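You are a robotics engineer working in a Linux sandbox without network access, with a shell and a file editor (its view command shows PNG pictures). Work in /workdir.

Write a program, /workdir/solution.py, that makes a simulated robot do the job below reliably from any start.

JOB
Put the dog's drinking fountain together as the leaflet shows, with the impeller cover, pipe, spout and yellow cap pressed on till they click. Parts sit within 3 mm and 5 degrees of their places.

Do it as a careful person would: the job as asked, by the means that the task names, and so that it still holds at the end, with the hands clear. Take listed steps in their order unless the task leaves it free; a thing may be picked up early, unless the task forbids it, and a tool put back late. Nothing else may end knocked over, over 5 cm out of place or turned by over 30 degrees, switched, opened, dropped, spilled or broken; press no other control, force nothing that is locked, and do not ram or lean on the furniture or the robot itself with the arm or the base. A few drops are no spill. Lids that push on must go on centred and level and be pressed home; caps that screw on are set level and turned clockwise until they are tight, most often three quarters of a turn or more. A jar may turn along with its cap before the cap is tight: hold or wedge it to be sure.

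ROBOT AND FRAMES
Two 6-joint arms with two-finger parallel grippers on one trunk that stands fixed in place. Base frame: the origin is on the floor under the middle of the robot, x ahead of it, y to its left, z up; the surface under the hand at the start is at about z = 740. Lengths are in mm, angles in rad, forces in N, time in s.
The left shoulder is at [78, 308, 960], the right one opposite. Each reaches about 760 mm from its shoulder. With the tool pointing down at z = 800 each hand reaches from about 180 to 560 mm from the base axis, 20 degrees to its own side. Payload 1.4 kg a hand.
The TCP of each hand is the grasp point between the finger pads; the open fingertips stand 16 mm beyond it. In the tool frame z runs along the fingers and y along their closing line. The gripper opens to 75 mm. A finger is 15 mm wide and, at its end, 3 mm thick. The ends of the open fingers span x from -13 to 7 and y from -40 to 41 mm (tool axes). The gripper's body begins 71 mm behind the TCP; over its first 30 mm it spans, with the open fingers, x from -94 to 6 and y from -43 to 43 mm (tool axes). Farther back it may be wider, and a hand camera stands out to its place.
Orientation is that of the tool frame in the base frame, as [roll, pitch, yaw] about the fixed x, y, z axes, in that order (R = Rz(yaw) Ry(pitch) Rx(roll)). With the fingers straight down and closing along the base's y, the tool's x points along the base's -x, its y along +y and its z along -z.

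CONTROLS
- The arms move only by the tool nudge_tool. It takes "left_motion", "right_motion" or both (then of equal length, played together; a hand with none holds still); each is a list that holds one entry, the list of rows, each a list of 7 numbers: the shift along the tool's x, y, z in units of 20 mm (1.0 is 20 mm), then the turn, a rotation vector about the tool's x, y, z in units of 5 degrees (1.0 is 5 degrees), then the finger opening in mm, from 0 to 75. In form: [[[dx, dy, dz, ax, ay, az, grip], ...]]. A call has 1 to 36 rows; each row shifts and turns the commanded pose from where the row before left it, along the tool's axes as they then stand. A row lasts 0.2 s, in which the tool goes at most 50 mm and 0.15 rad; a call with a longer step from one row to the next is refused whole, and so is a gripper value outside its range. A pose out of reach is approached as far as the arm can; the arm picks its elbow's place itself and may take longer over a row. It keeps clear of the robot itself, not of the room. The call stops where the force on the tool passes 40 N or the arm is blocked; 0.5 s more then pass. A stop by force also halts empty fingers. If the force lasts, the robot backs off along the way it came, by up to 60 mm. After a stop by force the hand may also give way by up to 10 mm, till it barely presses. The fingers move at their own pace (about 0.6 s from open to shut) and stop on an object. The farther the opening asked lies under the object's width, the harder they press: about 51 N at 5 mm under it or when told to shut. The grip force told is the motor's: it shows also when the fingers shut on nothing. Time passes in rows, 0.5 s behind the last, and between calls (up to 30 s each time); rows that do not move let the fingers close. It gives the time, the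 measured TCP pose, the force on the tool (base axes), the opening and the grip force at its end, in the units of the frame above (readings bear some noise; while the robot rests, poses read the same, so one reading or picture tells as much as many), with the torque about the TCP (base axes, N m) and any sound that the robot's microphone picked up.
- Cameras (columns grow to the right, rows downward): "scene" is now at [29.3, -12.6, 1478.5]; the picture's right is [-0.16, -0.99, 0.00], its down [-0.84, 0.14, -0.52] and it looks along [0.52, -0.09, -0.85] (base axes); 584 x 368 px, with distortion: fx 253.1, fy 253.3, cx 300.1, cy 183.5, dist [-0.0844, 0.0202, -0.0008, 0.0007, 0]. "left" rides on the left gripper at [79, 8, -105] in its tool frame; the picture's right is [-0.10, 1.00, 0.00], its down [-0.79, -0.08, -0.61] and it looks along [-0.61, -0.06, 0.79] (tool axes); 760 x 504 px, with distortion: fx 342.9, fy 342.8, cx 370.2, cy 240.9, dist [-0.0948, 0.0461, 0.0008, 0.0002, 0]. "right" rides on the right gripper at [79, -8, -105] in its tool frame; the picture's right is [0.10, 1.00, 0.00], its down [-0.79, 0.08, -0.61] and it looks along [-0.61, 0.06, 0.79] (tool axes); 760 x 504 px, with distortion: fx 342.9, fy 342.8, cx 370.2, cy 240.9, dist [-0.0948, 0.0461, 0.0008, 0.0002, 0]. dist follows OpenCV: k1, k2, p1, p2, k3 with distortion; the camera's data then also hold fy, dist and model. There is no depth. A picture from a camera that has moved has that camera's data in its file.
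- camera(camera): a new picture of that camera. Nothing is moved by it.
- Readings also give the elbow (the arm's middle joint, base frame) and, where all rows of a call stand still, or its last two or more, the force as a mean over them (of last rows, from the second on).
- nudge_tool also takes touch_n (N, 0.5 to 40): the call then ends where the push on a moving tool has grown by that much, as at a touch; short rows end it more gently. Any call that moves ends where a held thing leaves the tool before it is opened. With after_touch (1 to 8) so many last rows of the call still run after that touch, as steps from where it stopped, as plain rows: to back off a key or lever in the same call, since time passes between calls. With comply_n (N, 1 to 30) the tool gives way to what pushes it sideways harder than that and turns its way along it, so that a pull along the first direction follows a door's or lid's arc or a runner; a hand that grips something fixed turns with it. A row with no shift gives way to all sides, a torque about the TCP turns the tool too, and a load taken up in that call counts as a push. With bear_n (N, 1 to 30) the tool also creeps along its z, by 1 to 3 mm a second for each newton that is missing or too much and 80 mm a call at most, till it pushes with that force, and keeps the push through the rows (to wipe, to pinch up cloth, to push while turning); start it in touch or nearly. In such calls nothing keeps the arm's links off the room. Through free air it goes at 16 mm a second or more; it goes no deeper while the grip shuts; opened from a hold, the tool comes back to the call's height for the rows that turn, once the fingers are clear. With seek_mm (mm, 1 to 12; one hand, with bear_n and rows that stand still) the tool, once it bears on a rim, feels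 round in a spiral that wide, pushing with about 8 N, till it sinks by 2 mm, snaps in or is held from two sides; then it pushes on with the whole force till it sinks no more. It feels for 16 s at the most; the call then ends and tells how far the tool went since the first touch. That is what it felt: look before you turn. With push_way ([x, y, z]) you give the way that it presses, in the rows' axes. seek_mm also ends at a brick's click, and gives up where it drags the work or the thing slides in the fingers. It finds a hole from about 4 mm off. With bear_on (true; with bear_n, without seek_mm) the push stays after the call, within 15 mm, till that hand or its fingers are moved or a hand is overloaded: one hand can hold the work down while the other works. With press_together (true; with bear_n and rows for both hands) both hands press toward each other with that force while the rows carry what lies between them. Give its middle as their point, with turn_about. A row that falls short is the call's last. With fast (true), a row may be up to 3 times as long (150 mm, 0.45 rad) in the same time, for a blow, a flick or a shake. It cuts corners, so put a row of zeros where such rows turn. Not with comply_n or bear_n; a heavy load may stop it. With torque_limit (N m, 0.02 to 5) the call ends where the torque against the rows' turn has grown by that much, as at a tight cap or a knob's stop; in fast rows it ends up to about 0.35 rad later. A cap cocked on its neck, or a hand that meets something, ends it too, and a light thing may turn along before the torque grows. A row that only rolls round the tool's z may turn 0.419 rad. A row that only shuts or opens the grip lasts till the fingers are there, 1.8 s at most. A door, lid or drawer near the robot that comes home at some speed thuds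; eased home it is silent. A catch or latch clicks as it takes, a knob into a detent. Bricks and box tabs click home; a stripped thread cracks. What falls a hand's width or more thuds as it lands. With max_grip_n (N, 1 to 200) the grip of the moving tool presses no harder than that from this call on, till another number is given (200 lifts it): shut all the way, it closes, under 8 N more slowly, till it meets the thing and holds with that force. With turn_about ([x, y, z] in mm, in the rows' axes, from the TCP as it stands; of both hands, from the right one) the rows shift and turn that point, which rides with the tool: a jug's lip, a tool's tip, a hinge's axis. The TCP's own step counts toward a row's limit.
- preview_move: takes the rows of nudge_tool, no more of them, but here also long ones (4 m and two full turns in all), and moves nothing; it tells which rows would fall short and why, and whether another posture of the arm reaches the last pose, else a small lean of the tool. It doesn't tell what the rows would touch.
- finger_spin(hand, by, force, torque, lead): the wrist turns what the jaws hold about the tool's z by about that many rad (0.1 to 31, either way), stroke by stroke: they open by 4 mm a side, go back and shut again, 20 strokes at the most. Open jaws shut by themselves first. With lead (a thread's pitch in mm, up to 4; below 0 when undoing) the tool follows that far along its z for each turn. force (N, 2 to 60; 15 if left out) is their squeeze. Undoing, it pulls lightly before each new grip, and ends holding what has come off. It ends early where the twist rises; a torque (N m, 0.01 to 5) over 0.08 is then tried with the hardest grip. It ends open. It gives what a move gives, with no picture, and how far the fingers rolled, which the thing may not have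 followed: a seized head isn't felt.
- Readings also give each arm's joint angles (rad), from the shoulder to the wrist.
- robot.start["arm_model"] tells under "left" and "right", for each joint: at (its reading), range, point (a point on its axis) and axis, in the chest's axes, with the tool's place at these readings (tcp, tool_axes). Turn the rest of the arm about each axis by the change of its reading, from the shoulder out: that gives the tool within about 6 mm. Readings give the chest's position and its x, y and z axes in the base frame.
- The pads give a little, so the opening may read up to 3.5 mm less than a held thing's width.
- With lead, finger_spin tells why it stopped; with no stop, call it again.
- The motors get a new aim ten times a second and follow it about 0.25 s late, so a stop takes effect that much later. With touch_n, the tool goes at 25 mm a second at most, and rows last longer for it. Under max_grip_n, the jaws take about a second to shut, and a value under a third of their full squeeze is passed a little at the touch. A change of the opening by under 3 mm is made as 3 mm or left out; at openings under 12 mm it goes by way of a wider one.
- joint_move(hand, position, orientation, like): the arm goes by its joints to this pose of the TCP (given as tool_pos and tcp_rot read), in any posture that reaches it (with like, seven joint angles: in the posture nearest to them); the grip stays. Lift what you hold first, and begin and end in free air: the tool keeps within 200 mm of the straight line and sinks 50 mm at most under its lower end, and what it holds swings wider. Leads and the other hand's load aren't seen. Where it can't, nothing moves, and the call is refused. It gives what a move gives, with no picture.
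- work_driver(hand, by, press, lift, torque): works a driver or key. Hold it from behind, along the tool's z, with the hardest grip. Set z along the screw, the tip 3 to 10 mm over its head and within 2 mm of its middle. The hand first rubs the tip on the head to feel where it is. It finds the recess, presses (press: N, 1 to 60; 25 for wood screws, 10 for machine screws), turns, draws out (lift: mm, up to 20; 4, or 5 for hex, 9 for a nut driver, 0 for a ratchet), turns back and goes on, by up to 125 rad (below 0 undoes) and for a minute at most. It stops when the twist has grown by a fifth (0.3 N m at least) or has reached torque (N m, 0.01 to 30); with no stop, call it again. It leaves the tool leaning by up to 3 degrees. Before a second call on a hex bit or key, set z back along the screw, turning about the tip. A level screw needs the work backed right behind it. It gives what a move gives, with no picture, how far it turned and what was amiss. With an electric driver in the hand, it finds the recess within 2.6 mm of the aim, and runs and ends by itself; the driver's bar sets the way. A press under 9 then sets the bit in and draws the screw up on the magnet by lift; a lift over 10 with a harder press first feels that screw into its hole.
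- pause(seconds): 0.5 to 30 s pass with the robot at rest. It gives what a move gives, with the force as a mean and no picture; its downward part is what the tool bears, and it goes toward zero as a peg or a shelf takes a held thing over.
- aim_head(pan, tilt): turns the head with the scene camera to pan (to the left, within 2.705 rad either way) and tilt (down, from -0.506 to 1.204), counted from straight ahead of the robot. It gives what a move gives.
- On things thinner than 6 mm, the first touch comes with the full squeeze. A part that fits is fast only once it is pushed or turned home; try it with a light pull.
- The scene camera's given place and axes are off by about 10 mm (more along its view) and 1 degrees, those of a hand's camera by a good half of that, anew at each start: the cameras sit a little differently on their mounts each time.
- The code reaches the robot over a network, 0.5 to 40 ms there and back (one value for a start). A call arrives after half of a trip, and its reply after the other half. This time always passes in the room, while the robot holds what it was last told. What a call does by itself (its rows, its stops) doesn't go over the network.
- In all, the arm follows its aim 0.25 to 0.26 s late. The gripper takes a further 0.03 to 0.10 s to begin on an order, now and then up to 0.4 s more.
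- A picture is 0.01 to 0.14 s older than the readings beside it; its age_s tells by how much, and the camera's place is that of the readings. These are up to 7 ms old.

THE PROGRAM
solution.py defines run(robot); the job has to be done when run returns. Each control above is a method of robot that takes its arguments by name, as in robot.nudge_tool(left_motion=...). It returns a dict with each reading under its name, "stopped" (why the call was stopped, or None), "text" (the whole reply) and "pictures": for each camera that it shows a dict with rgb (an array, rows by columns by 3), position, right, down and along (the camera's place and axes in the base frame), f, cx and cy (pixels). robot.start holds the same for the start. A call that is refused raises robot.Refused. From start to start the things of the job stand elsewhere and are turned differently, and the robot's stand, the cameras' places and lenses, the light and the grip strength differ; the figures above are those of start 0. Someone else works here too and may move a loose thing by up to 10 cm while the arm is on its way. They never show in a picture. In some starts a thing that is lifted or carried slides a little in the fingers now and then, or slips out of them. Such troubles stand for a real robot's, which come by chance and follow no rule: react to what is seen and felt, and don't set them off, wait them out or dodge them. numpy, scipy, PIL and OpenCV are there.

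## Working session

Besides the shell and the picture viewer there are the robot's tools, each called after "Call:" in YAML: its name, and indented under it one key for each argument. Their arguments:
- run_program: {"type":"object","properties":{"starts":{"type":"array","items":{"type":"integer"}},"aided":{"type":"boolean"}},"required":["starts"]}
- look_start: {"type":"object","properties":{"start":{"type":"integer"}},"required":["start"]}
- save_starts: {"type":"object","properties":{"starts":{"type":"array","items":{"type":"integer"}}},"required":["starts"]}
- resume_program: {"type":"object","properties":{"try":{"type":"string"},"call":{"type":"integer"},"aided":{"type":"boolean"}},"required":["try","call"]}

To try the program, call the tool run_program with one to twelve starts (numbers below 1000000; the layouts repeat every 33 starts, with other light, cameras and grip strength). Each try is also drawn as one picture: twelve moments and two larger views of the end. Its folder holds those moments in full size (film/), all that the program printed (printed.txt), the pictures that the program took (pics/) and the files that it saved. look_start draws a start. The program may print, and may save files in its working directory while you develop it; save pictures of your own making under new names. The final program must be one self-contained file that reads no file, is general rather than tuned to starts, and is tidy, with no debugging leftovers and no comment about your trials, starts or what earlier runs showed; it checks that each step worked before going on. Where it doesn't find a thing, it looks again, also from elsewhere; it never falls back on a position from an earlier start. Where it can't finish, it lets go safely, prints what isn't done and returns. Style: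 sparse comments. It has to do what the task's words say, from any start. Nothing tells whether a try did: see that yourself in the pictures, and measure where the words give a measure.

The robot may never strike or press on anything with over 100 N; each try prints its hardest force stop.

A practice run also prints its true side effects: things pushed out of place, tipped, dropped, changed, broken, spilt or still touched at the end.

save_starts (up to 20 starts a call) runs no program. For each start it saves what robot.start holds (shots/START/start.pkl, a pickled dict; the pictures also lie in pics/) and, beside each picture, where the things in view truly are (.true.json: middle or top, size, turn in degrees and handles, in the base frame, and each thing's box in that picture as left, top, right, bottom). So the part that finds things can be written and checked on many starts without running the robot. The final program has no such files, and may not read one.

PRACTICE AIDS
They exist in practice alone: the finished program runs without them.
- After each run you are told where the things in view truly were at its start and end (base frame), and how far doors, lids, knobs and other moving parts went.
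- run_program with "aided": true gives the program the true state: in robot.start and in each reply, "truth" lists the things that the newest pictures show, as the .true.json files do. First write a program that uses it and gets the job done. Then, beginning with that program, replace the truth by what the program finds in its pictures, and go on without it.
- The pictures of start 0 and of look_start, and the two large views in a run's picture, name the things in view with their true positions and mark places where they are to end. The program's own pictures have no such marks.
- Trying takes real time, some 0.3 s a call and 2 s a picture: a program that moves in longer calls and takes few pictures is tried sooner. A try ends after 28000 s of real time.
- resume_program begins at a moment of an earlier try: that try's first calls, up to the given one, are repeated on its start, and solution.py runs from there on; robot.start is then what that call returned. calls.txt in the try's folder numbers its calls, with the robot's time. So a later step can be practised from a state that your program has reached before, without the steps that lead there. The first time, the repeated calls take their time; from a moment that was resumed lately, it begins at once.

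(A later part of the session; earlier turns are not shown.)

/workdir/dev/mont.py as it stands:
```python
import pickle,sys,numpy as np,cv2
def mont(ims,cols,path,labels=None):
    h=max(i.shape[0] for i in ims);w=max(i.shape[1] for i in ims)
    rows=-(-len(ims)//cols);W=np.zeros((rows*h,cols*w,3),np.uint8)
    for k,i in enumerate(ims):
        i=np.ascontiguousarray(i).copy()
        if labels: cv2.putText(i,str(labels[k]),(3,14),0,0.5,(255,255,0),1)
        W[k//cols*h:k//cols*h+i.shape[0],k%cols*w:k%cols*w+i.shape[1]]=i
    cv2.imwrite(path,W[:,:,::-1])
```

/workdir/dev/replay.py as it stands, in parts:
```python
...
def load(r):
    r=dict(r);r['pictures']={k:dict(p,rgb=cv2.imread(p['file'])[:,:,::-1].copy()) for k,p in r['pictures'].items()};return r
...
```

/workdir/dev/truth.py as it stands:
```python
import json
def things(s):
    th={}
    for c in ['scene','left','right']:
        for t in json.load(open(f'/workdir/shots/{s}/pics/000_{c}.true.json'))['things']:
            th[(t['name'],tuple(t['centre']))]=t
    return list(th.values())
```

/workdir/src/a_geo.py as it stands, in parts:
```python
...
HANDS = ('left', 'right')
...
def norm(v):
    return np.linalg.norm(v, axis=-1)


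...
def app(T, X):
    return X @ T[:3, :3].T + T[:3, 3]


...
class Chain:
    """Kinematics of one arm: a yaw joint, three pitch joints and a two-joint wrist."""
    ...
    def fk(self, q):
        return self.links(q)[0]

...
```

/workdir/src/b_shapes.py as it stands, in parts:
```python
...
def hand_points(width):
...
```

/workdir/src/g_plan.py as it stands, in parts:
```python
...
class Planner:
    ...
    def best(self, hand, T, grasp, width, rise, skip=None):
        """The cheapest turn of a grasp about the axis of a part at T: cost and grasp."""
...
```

```bash
cd /workdir && cat > dev/t43.py <<'E'
from lib import *
D,st=pickle.load(open('out/self.pkl','rb'))
ch={h:Chain(st,h) for h in HANDS}
hp=hand_points(40)
P=[];isb=[]
for h,q,b in D:
    T=ch[h].fk(q);X=app(T,hp);X[:,1]*=np.sign(ch[h].base[1]);P.append(X);isb.append(b)
P=np.array(P);isb=np.array(isb,bool)
X=P.reshape(-1,3)
# least x by (y,z)
print('   ',*['%4d'%y for y in range(-120,520,40)])
for z in range(1160,720,-30):
    s=X[(X[:,2]>=z)&(X[:,2]<z+30)]
    print(z,*['%4.0f'%(s[(s[:,1]>=y)&(s[:,1]<y+40),0].min() if ((s[:,1]>=y)&(s[:,1]<y+40)).any() else 999) for y in range(-120,520,40)])
E
OMP_NUM_THREADS=1 python3 dev/t43.py
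```

```text
    -120  -80  -40    0   40   80  120  160  200  240  280  320  360  400  440  480
1160  112   74   58   46   30   18    2  -10  -26  -12   18   76   64   82   98  133
1130  106   58   43   31   15    3  -13  -25  -41  -45   -9   57   42   62   66   86
1100  101   62   50   34   22    6   -6  -22  -34  -38  -16   45   34   39   71  101
1070  103   83   67   52   25   -1  -21  -19  -16   -1   59   37   29   45   67  109
1040  113   88   61   34    7  -19  -39  -37  -34   32   60   47   50   45   59  124
1010  103   76   49   22   -5  -37  -58  -56  -52   12   72   67   69   54   72  123
980  103   78   54   27    0  -27  -47  -46  -30   -4   80   49   56   92   85  125
950   98   72   60   44   32   17    5  -11  -23  -10   95   54   60   97   89  130
920  123  108   87   70   47   24    1  -23  -20  -11  104   69   63   96  130  141
890  124  106   92   82   59   36    9   -5   -2   80   99   81   75   82  140  151
860  143  122  107   80   54   27    0   -7   -3   93   97   89   84   91  121  122
830  152  132  116   93   66   39   12   13   16  110  100  101  101  115  121  135
800  190  177  172  162  173  156  151  152  157  165  151  153  159  116  125  182
770  202  185  181  187  182  153  143  152  163  153  158  161  144  120  133  180
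740  210  197  197  204  187  165  156  145  153  155  173  160  152  157  154  194
```

```bash
cd /workdir && cat > dev/t43.py <<'E'
from lib import *
from scipy.optimize import least_squares
D,st=pickle.load(open('out/self.pkl','rb'))
ch={h:Chain(st,h) for h in HANDS}
T=np.array([ch[h].fk(q) for h,q,b in D]);isb=np.array([b for h,q,b in D],bool);Q=np.array([q for h,q,b in D])
keep=(T[:,2,3]<900)&(T[:,0,3]<380);T,isb,Q=T[keep],isb[keep],Q[keep]
print(isb.sum(),len(T))
def dist(p):
    a,b=p[:2];out=[]
    for s in p[2:].reshape(-1,3):
        X=T[:,:3,:3]@[s[0],0,s[1]]+T[:,:3,3]
        d=np.c_[X[:,0]-a,X[:,2]-b]
        out.append(norm(np.maximum(d,0))+np.minimum(d.max(1),0)-s[2])
    return np.array(out)
def res(p):
    d=dist(p).min(0);return np.r_[d[isb],np.minimum(d[~isb],0)]
rng=np.random.default_rng(0);best=None
for k in range(30):
    p=np.r_[rng.uniform(100,190),rng.uniform(740,830),0,0,20,79,-105,30,rng.uniform(-50,50),rng.uniform(-150,-50),40]
    r=least_squares(res,p,loss='soft_l1',f_scale=2,max_nfev=60)
    if best is None or r.cost<best.cost:best=r
print(best.cost,best.x);d=dist(best.x);m=d.min(0)
print(np.percentile(m[isb],[0,5,25,50,75,90,95,100]),np.percentile(m[~isb],[0,.5,1,2]),np.bincount(d.argmin(0)[isb]))
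for i in np.flatnonzero(isb&(m>10)):print(round(m[i]),T[i,:3,3].round(),Q[i])
E
OMP_NUM_THREADS=1 python3 dev/t43.py
```

```text
129 2393
2139.6909411307097 [ 279.51  977.79  -13.69  -33.08  -73.81   97.58 -122.38 -111.93  -33.7   -71.89  -49.36]
[-41.12  -6.26  -0.5    2.37  10.3   14.75  19.1   41.32] [-38.21 -10.48  -5.07  -1.24] [11 58 60]
10 [232.  99. 768.] [ 0.39  0.42  2.63 -0.02  0.53 -1.61]
11 [275. 195. 767.] [0.55 0.33 2.39 0.44 1.94 1.18]
10 [299. 355. 791.] [ 0.03 -0.    2.98 -0.52  2.08  0.53]
10 [222. 277. 788.] [ 0.14 -0.09  2.76  0.3   1.67  0.42]
19 [217. 377. 887.] [-0.45 -0.52  2.57  0.74  1.5  -0.3 ]
41 [251. 402. 892.] [-0.54 -0.47  2.56  0.57  1.5  -0.04]
15 [202. 286. 798.] [-0.    0.13  2.54  0.6   1.53  0.17]
15 [271. 416. 786.] [-0.38 -0.02  2.84 -0.22  1.87  0.49]
41 [266. 265. 891.] [ 0.32 -0.4   2.51  0.64  1.8   0.17]
17 [239. 293. 834.] [ 0.24 -0.31  2.7   0.47  1.87  0.33]
11 [253. 262. 871.] [-0.07 -0.94  2.96  0.32  1.19 -0.24]
16 [193. 120. 888.] [ 1.22 -0.67  2.8   0.3   2.09  0.53]
36 [263. 335. 885.] [-0.09 -0.42  2.54  0.62  1.75  0.29]
28 [251. 304. 846.] [-0.01 -0.34  2.65  0.5   1.66  0.32]
11 [288. 310. 765.] [ 0.15  0.1   2.84 -0.23  2.03  0.83]
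13 [225. 338. 798.] [ 0.02 -0.11  2.75  0.32  1.88  0.22]
10 [304. 257. 765.] [ 0.45  0.21  2.75 -0.2   2.18  0.91]
14 [ 240. -328.  799.] [-0.08 -0.25  2.84  0.18  1.6  -0.24]
15 [ 268. -423.  757.] [-0.67  0.28  2.55  0.07  1.45  0.3 ]
35 [ 255. -260.  847.] [ 0.3  -0.24  2.58  0.53  1.7   0.05]
12 [ 288. -267.  783.] [0.33 0.09 2.65 0.17 2.04 0.97]
23 [ 231. -399.  895.] [-1.   -0.74  2.79  0.5   0.86 -0.55]
11 [ 195. -211.  862.] [ 0.55  0.26  2.18  1.09  1.54 -0.01]
17 [ 262. -304.  868.] [-0.12 -0.71  2.83  0.36  1.41 -0.13]
11 [ 240. -283.  765.] [0.47 0.23 2.65 0.42 2.22 1.66]
13 [ 301. -419.  788.] [-0.51  0.09  2.66 -0.11  1.53  0.14]
15 [ 282. -444.  796.] [-0.62  0.01  2.72 -0.14  1.58  0.29]
12 [ 209. -283.  795.] [ 0.48  0.37  2.41  0.72  1.78 -0.45]
11 [ 311. -160.  796.] [0.78 0.28 2.39 0.33 2.27 1.21]
19 [ 232. -186.  881.] [ 0.6  -0.69  2.76  0.44  1.69  0.38]
11 [ 230. -267.  792.] [ 0.01 -0.16  2.82  0.22  1.49  0.44]
11 [ 225. -247.  803.] [ 0.25 -0.18  2.74  0.33  1.52  0.06]
13 [ 299. -454.  782.] [-0.57  0.15  2.86 -0.63  1.61  0.15]
```

```bash
cd /workdir && cat > dev/t43.py <<'E'
from lib import *
from scipy.optimize import least_squares
D,st=pickle.load(open('out/self.pkl','rb'))
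ch={h:Chain(st,h) for h in HANDS}
T=np.array([ch[h].fk(q) for h,q,b in D]);isb=np.array([b for h,q,b in D],bool);Q=np.array([q for h,q,b in D]);S=np.array([np.sign(ch[h].base[1]) for h,q,b in D])
keep=(T[:,2,3]<940)&(T[:,0,3]<360);T,isb,Q,S=T[keep],isb[keep],Q[keep],S[keep]
print(isb.sum(),len(T))
def dist(p):
    out=[]
    for s in p[6:].reshape(-1,3):
        X=T[:,:3,:3]@[s[0],0,s[1]]+T[:,:3,3];y=X[:,1]*S
        for b in p[:6].reshape(2,3)[:1]:
            d=np.c_[X[:,0]-b[0],X[:,2]-b[1]]
            out.append(norm(np.maximum(d,0))+np.minimum(d.max(1),0)-s[2])
        b=p[3:6];d=np.c_[np.hypot(X[:,0]-b[0],y-300)-b[2],X[:,2]-b[1]]
        out.append(norm(np.maximum(d,0))+np.minimum(d.max(1),0)-s[2])
    return np.array(out)
def res(p):
    d=dist(p).min(0);return np.r_[d[isb],np.minimum(d[~isb],0),.002*(p-p0)]
rng=np.random.default_rng(0);R=[]
for k in range(40):
    p0=np.r_[rng.uniform(100,190),rng.uniform(740,860),0,60,rng.uniform(900,1000),40,0,0,20,79,-105,30,rng.uniform(-50,50),rng.uniform(-200,-50),40]
    r=least_squares(res,p0,loss='soft_l1',f_scale=2,max_nfev=60);R.append((r.cost,k,r.x))
for c,k,x in sorted(R)[:3]:
    d=dist(x);m=d.min(0)
    print(round(c),x.round());print(np.percentile(m[isb],[0,5,25,50,75,90,95,100]),np.percentile(m[~isb],[0,.5,1,2]),np.bincount(d.argmin(0)[isb]))
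E
OMP_NUM_THREADS=1 python3 dev/t43.py
```

```text
137 2420
1751 [ 195.  884.   -0.   24. 1009.  117.   88. -114.  -25.   98. -120.  -26.  -36.  -61.   36.]
[-41.99  -7.73  -1.02   2.34   7.38  12.4   15.61  25.72] [-39.08  -8.09  -4.06  -0.94] [ 9  0 46 33 48  1]
1773 [ 194.  883.   -0.   24. 1009.  116.  -36.  -60.   37.   97. -119.  -24.   58.  -89.  -36.]
[-41.96  -7.52  -1.18   2.25   7.75  12.41  15.78  25.64] [-39.05  -7.09  -3.97  -0.94] [46  1 55 32  3]
1773 [ 194.  883.   -0.   24. 1008.  116.  -36.  -60.   37.   97. -119.  -24.   49.  -96.  -29.]
[-41.96  -7.52  -1.18   2.25   7.75  12.41  15.79  25.64] [-39.05  -7.09  -3.97  -0.94] [46  1 55 32  3]
```

```bash
cd /workdir && ls runs/017_start0 runs/017_start0/film | head -30; python3 - <<'E'
import sys;sys.path.insert(0,'dev')
from truth import things
import numpy as np
for s in range(33):
    t=[(round(x['centre'][0]),round(x['centre'][1]),x['name'].split()[-1]) for x in things(s) if x['centre'][0]<290]
    if t:print(s,t)
E
```

```text
runs/017_start0:
calls.txt
film
film.png
pics
prev.pkl
printed.txt
solution.py

runs/017_start0/film:
00_0s.png
01_0s.png
02_0s.png
03_0s.png
04_0s.png
05_0s.png
06_5s.png
07_5s.png
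08_5s.png
09_5s.png
10_5s.png
11_5s.png
7 [(280, -333, 'cap')]
8 [(275, -300, 'cap')]
11 [(259, -384, 'ring'), (285, 265, 'filter')]
16 [(259, -242, 'ring'), (251, 305, 'filter')]
17 [(271, 144, 'motor'), (273, 347, 'filter')]
19 [(275, 58, 'motor'), (257, 188, 'filter')]
22 [(267, 378, 'filter'), (269, -330, 'cap')]
24 [(279, 113, 'motor')]
27 [(267, 192, 'motor'), (274, -264, 'ring'), (274, 349, 'filter'), (287, 283, 'filter')]
28 [(269, 311, 'filter')]
29 [(288, -259, 'ring'), (259, 383, 'filter')]
```

View /workdir/runs/017_start0/film.png

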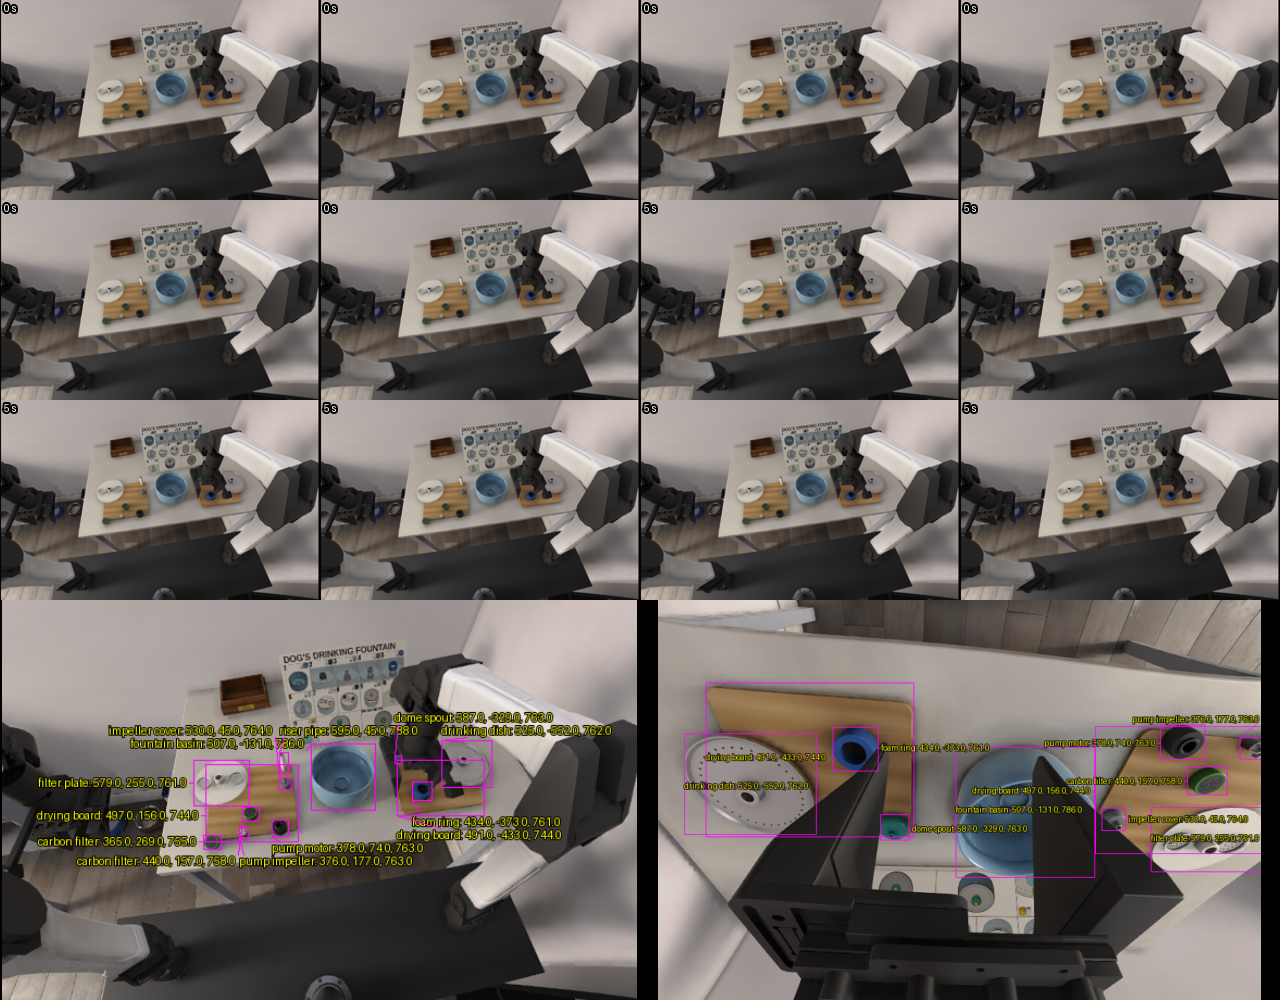

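```bash
cd /workdir && cat > dev/t43.py <<'E'
from lib import *
from scipy.optimize import least_squares
D,st=pickle.load(open('out/self.pkl','rb'))
ch={h:Chain(st,h) for h in HANDS}
T=np.array([ch[h].fk(q) for h,q,b in D]);isb=np.array([b for h,q,b in D],bool);Q=np.array([q for h,q,b in D]);S=np.array([np.sign(ch[h].base[1]) for h,q,b in D])
keep=(T[:,2,3]<940)&(T[:,0,3]<360)&(T[:,0,3]>185);T,isb,Q,S=T[keep],isb[keep],Q[keep],S[keep]
print(isb.sum(),len(T))
def dist(p):
    out=[]
    for s in p[6:].reshape(-1,3):
        X=T[:,:3,:3]@[s[0],0,s[1]]+T[:,:3,3];y=X[:,1]*S
        d=np.c_[X[:,0]-p[0],np.maximum(X[:,2]-p[1],p[2]-X[:,2])]
        out.append(norm(np.maximum(d,0))+np.minimum(d.max(1),0)-s[2])
        d=np.c_[np.hypot(X[:,0]-60,y-300)-p[3],np.maximum(X[:,2]-p[4],p[2]-X[:,2])]
        out.append(norm(np.maximum(d,0))+np.minimum(d.max(1),0)-s[2])
    return np.array(out)
def res(p):
    d=dist(p).min(0);return np.r_[d[isb],np.minimum(d[~isb],0),.03*(p-p0)]
rng=np.random.default_rng(0);R=[]
for k in range(30):
    p0=np.r_[rng.uniform(130,190),890,rng.uniform(800,880),50,980,0,0,-20,25,79,-105,30,-30,rng.uniform(-100,-50),45,-44,rng.uniform(-200,-120),45]
    r=least_squares(res,p0,loss='soft_l1',f_scale=2,max_nfev=80);R.append((r.cost,k,r.x))
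for c,k,x in sorted(R)[:3]:
    d=dist(x);m=d.min(0)
    print(round(c),x.round());print(np.percentile(m[isb],[0,5,25,50,75,90,95,100]),np.percentile(m[~isb],[0,.5,1,2]),np.bincount(d.argmin(0)[isb]))
E
OMP_NUM_THREADS=1 python3 dev/t43.py
```

```text
134 2317
1125 [ 228.  700. 1012.  -53.  884.    0.    4.   23.  163.   83. -113.  159.  -21.  -60.  160.  -12. -105.  163.]
[-10.92  -2.48   0.13   3.26   6.71  10.28  12.    21.13] [-8.45 -3.21 -2.2  -1.63] [ 8  0 29 21 32  0 44]
1332 [ 239.  893.  814.  110. 1006.   -0.   37.   16.  -35.   79. -109.  -35.  -35.  -63.   -8.   34. -126.  -26.]
[-11.7   -5.2   -1.54   2.28   7.14  13.24  17.51  27.55] [-12.2   -3.6   -2.44  -0.76] [ 4  0 30 30 41  0 29]
1342 [ 237.  913.  772.  123.  965.   -0.   42.   38.  -70.  165.  -22.  -70.  -35.  -60.   -6.   67. -121.  -43.]
[-15.    -5.69  -1.49   2.78   6.55  11.06  13.7   26.72] [-14.41  -4.69  -3.19  -0.95] [ 2  0  5  6 44  0 58 19]
```

```bash
cd /workdir && cat > dev/t43.py <<'E'
from lib import *
from scipy.optimize import least_squares
D,st=pickle.load(open('out/self.pkl','rb'))
ch={h:Chain(st,h) for h in HANDS}
T=np.array([ch[h].fk(q) for h,q,b in D]);isb=np.array([b for h,q,b in D],bool);Q=np.array([q for h,q,b in D]);S=np.array([np.sign(ch[h].base[1]) for h,q,b in D])
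keep=(T[:,2,3]<1000)&(T[:,0,3]<360)&(T[:,0,3]>185);T,isb,Q,S=T[keep],isb[keep],Q[keep],S[keep]
print(isb.sum(),len(T))
def dist(p):
    out=[]
    for s in p[3:].reshape(-1,3):
        X=T[:,:3,:3]@[s[0],0,s[1]]+T[:,:3,3];y=X[:,1]*S
        out.append(np.hypot(X[:,0]-p[0],X[:,2]-p[1])-s[2])
    return np.array(out)
def res(p):
    d=dist(p).min(0);return np.r_[d[isb],np.minimum(d[~isb],0),.02*(p-p0)]
rng=np.random.default_rng(0);R=[]
for k in range(20):
    p0=np.r_[rng.uniform(50,190),rng.uniform(830,890),0,79,-105,100,-30,rng.uniform(-100,-50),130,0,rng.uniform(-130,0),120]
    r=least_squares(res,p0,loss='soft_l1',f_scale=2,max_nfev=80);R.append((r.cost,k,r.x))
for c,k,x in sorted(R)[:2]:
    d=dist(x);m=d.min(0)
    print(round(c),x.round());print(np.percentile(m[isb],[0,5,25,50,75,90,95,100]),np.percentile(m[~isb],[0,.5,1,2]),np.bincount(d.argmin(0)[isb]))
m=dist(sorted(R)[0][2]).min(0)
for i in np.flatnonzero(isb&(m>11)):print(round(m[i]),T[i,:3,3].round(),Q[i])
E
OMP_NUM_THREADS=1 python3 dev/t43.py
```

```text
138 2722
2266 [ 146.  855.    0.   75. -135.   39.  -34.  -63.   86.  105.  -19.   16.]
[-14.66  -8.1   -0.71   4.09  10.02  16.57  23.27  46.05] [-17.19  -8.26  -5.57  -1.85] [61 53 24]
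2266 [ 146.  855.   -0.   75. -135.   39.  -34.  -63.   86.  105.  -19.   16.]
[-14.68  -8.1   -0.7    4.1   10.03  16.57  23.26  46.06] [-17.2   -8.24  -5.58  -1.86] [61 53 24]
11 [275. 195. 767.] [0.55 0.33 2.39 0.44 1.94 1.18]
32 [263. 310. 912.] [-0.23 -1.19  2.92  0.42  1.34 -0.03]
11 [302. 454. 769.] [-0.73  0.29  2.86 -0.75  1.16 -0.52]
20 [217. 377. 887.] [-0.45 -0.52  2.57  0.74  1.5  -0.3 ]
16 [274. 153. 756.] [ 0.48  0.28  2.92 -0.75  1.32 -0.2 ]
12 [233. 394. 954.] [-0.91 -0.96  2.65  0.68  0.97 -0.46]
12 [202. 286. 798.] [-0.    0.13  2.54  0.6   1.53  0.17]
26 [239. 293. 834.] [ 0.24 -0.31  2.7   0.47  1.87  0.33]
19 [253. 262. 871.] [-0.07 -0.94  2.96  0.32  1.19 -0.24]
14 [222. 259. 849.] [-0.02 -0.33  2.65  0.63  1.21 -0.36]
17 [193. 120. 888.] [ 1.22 -0.67  2.8   0.3   2.09  0.53]
23 [293. 210. 759.] [0.72 0.42 2.44 0.31 2.35 1.32]
25 [252. 328. 929.] [-0.05 -0.65  2.51  0.77  1.63 -0.18]
13 [225. 338. 798.] [ 0.02 -0.11  2.75  0.32  1.88  0.22]
15 [304. 257. 765.] [ 0.45  0.21  2.75 -0.2   2.18  0.91]
18 [196. 182. 960.] [ 1.35 -0.93  2.62  0.89  2.45  0.88]
21 [ 260. -266.  912.] [ 0.33 -0.47  2.47  0.74  1.76 -0.04]
12 [ 240. -328.  799.] [-0.08 -0.25  2.84  0.18  1.6  -0.24]
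16 [ 206. -157.  869.] [ 0.76 -0.62  2.77  0.41  1.65  0.34]
14 [ 241. -398.  909.] [-0.42 -0.49  2.49  0.71  1.73  0.25]
14 [ 253. -363.  922.] [-0.62 -1.    2.8   0.5   1.1  -0.34]
11 [ 231. -399.  895.] [-1.   -0.74  2.79  0.5   0.86 -0.55]
24 [ 195. -211.  862.] [ 0.55  0.26  2.18  1.09  1.54 -0.01]
27 [ 262. -304.  868.] [-0.12 -0.71  2.83  0.36  1.41 -0.13]
12 [ 240. -283.  765.] [0.47 0.23 2.65 0.42 2.22 1.66]
46 [ 223. -348.  984.] [ 0.25 -0.97  2.49  1.01  2.31  0.84]
15 [ 324. -443.  774.] [-0.78  0.33  2.72 -0.56  0.96 -0.28]
12 [ 225. -247.  803.] [ 0.25 -0.18  2.74  0.33  1.52  0.06]
21 [ 298. -342.  766.] [-0.52  0.27  2.97 -0.73  0.92 -0.54]
30 [ 262. -398.  947.] [-0.36 -0.72  2.55  0.59  1.68 -0.07]
13 [ 206. -297.  760.] [ 0.31  0.31  2.59  0.4   1.7  -0.44]
```

```bash
cd /workdir && cat > dev/t43.py <<'E'
from lib import *
from scipy.optimize import least_squares
D,st=pickle.load(open('out/self.pkl','rb'))
ch={h:Chain(st,h) for h in HANDS}
T=np.array([ch[h].fk(q) for h,q,b in D]);isb=np.array([b for h,q,b in D],bool);Q=np.array([q for h,q,b in D]);S=np.array([np.sign(ch[h].base[1]) for h,q,b in D])
keep=(T[:,2,3]<1000)&(T[:,0,3]<360)&(T[:,0,3]>185);T,isb,Q,S=T[keep],isb[keep],Q[keep],S[keep]
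print(isb.sum(),len(T))
def dist(p):
    G=T[:,:3,:3]@[p[2],0,p[3]]+T[:,:3,3];C=T[:,:3,:3]@[p[5],0,p[6]]+T[:,:3,3]
    return np.array([np.hypot(G[:,0]-p[0],G[:,2]-p[1])-p[4],np.hypot(C[:,0]-p[0],C[:,2]-p[1])-p[7],norm(np.c_[C[:,0]-p[8],C[:,1]*S-300,C[:,2]-p[9]])-p[10]])
def res(p):
    d=dist(p).min(0);return np.r_[d[isb],np.minimum(d[~isb],0),.02*(p-p0)]
rng=np.random.default_rng(0);R=[]
for k in range(20):
    p0=np.r_[rng.uniform(50,190),rng.uniform(830,890),-34,-63,100,79,-105,60,70,rng.uniform(900,1000),100]
    r=least_squares(res,p0,loss='soft_l1',f_scale=2,max_nfev=80);R.append((r.cost,k,r.x))
for c,k,x in sorted(R)[:1]:
    d=dist(x);m=d.min(0)
    print(round(c),x.round());print(np.percentile(m[isb],[0,5,25,50,75,90,95,100]),np.percentile(m[~isb],[0,.5,1,2]),np.bincount(d.argmin(0)[isb]))
m=dist(sorted(R)[0][2]).min(0)
for i in np.flatnonzero(isb&(m>13)):print(round(m[i]),T[i,:3,3].round(),Q[i])
x=sorted(R)[0][2]
T=np.array([ch[h].fk(np.array(q)) for h,q in (('left',[-0.37,0.16,2.58,0.2,1.54,0.]),('left',[0.86,0.32,2.34,0.26,1.58,0.33]),('right',[1.18,0.47,1.99,0.18,1.52,0.06]))]);S=np.array([1,1,-1]);print(dist(x),T[:,:3,3])
E
OMP_NUM_THREADS=1 python3 dev/t43.py
```

```text
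138 2722
1651 [ 141.  834.  -35.  -53.   92.   86. -121.   42.   61.  954.   79.]
[-16.1   -7.37  -1.8    3.03   7.33  11.41  14.47  29.42] [-18.    -6.35  -4.1   -0.43] [47 60 31]
13 [222. 277. 788.] [ 0.14 -0.09  2.76  0.3   1.67  0.42]
14 [274. 153. 756.] [ 0.48  0.28  2.92 -0.75  1.32 -0.2 ]
29 [193. 120. 888.] [ 1.22 -0.67  2.8   0.3   2.09  0.53]
20 [293. 210. 759.] [0.72 0.42 2.44 0.31 2.35 1.32]
14 [210. 162. 851.] [ 0.45 -0.47  2.78  0.37  1.04 -0.75]
14 [304. 257. 765.] [ 0.45  0.21  2.75 -0.2   2.18  0.91]
17 [ 231. -399.  895.] [-1.   -0.74  2.79  0.5   0.86 -0.55]
26 [ 195. -211.  862.] [ 0.55  0.26  2.18  1.09  1.54 -0.01]
15 [ 324. -443.  774.] [-0.78  0.33  2.72 -0.56  0.96 -0.28]
15 [ 230. -267.  792.] [ 0.01 -0.16  2.82  0.22  1.49  0.44]
16 [ 298. -342.  766.] [-0.52  0.27  2.97 -0.73  0.92 -0.54]
[[ 54.    23.37  -7.13]
 [  4.45   0.89   3.39]
 [ 55.41 117.34 215.44]] [[265.18 373.99 774.36]
 [234.32  78.05 777.51]
 [208.85  90.09 811.37]]
```

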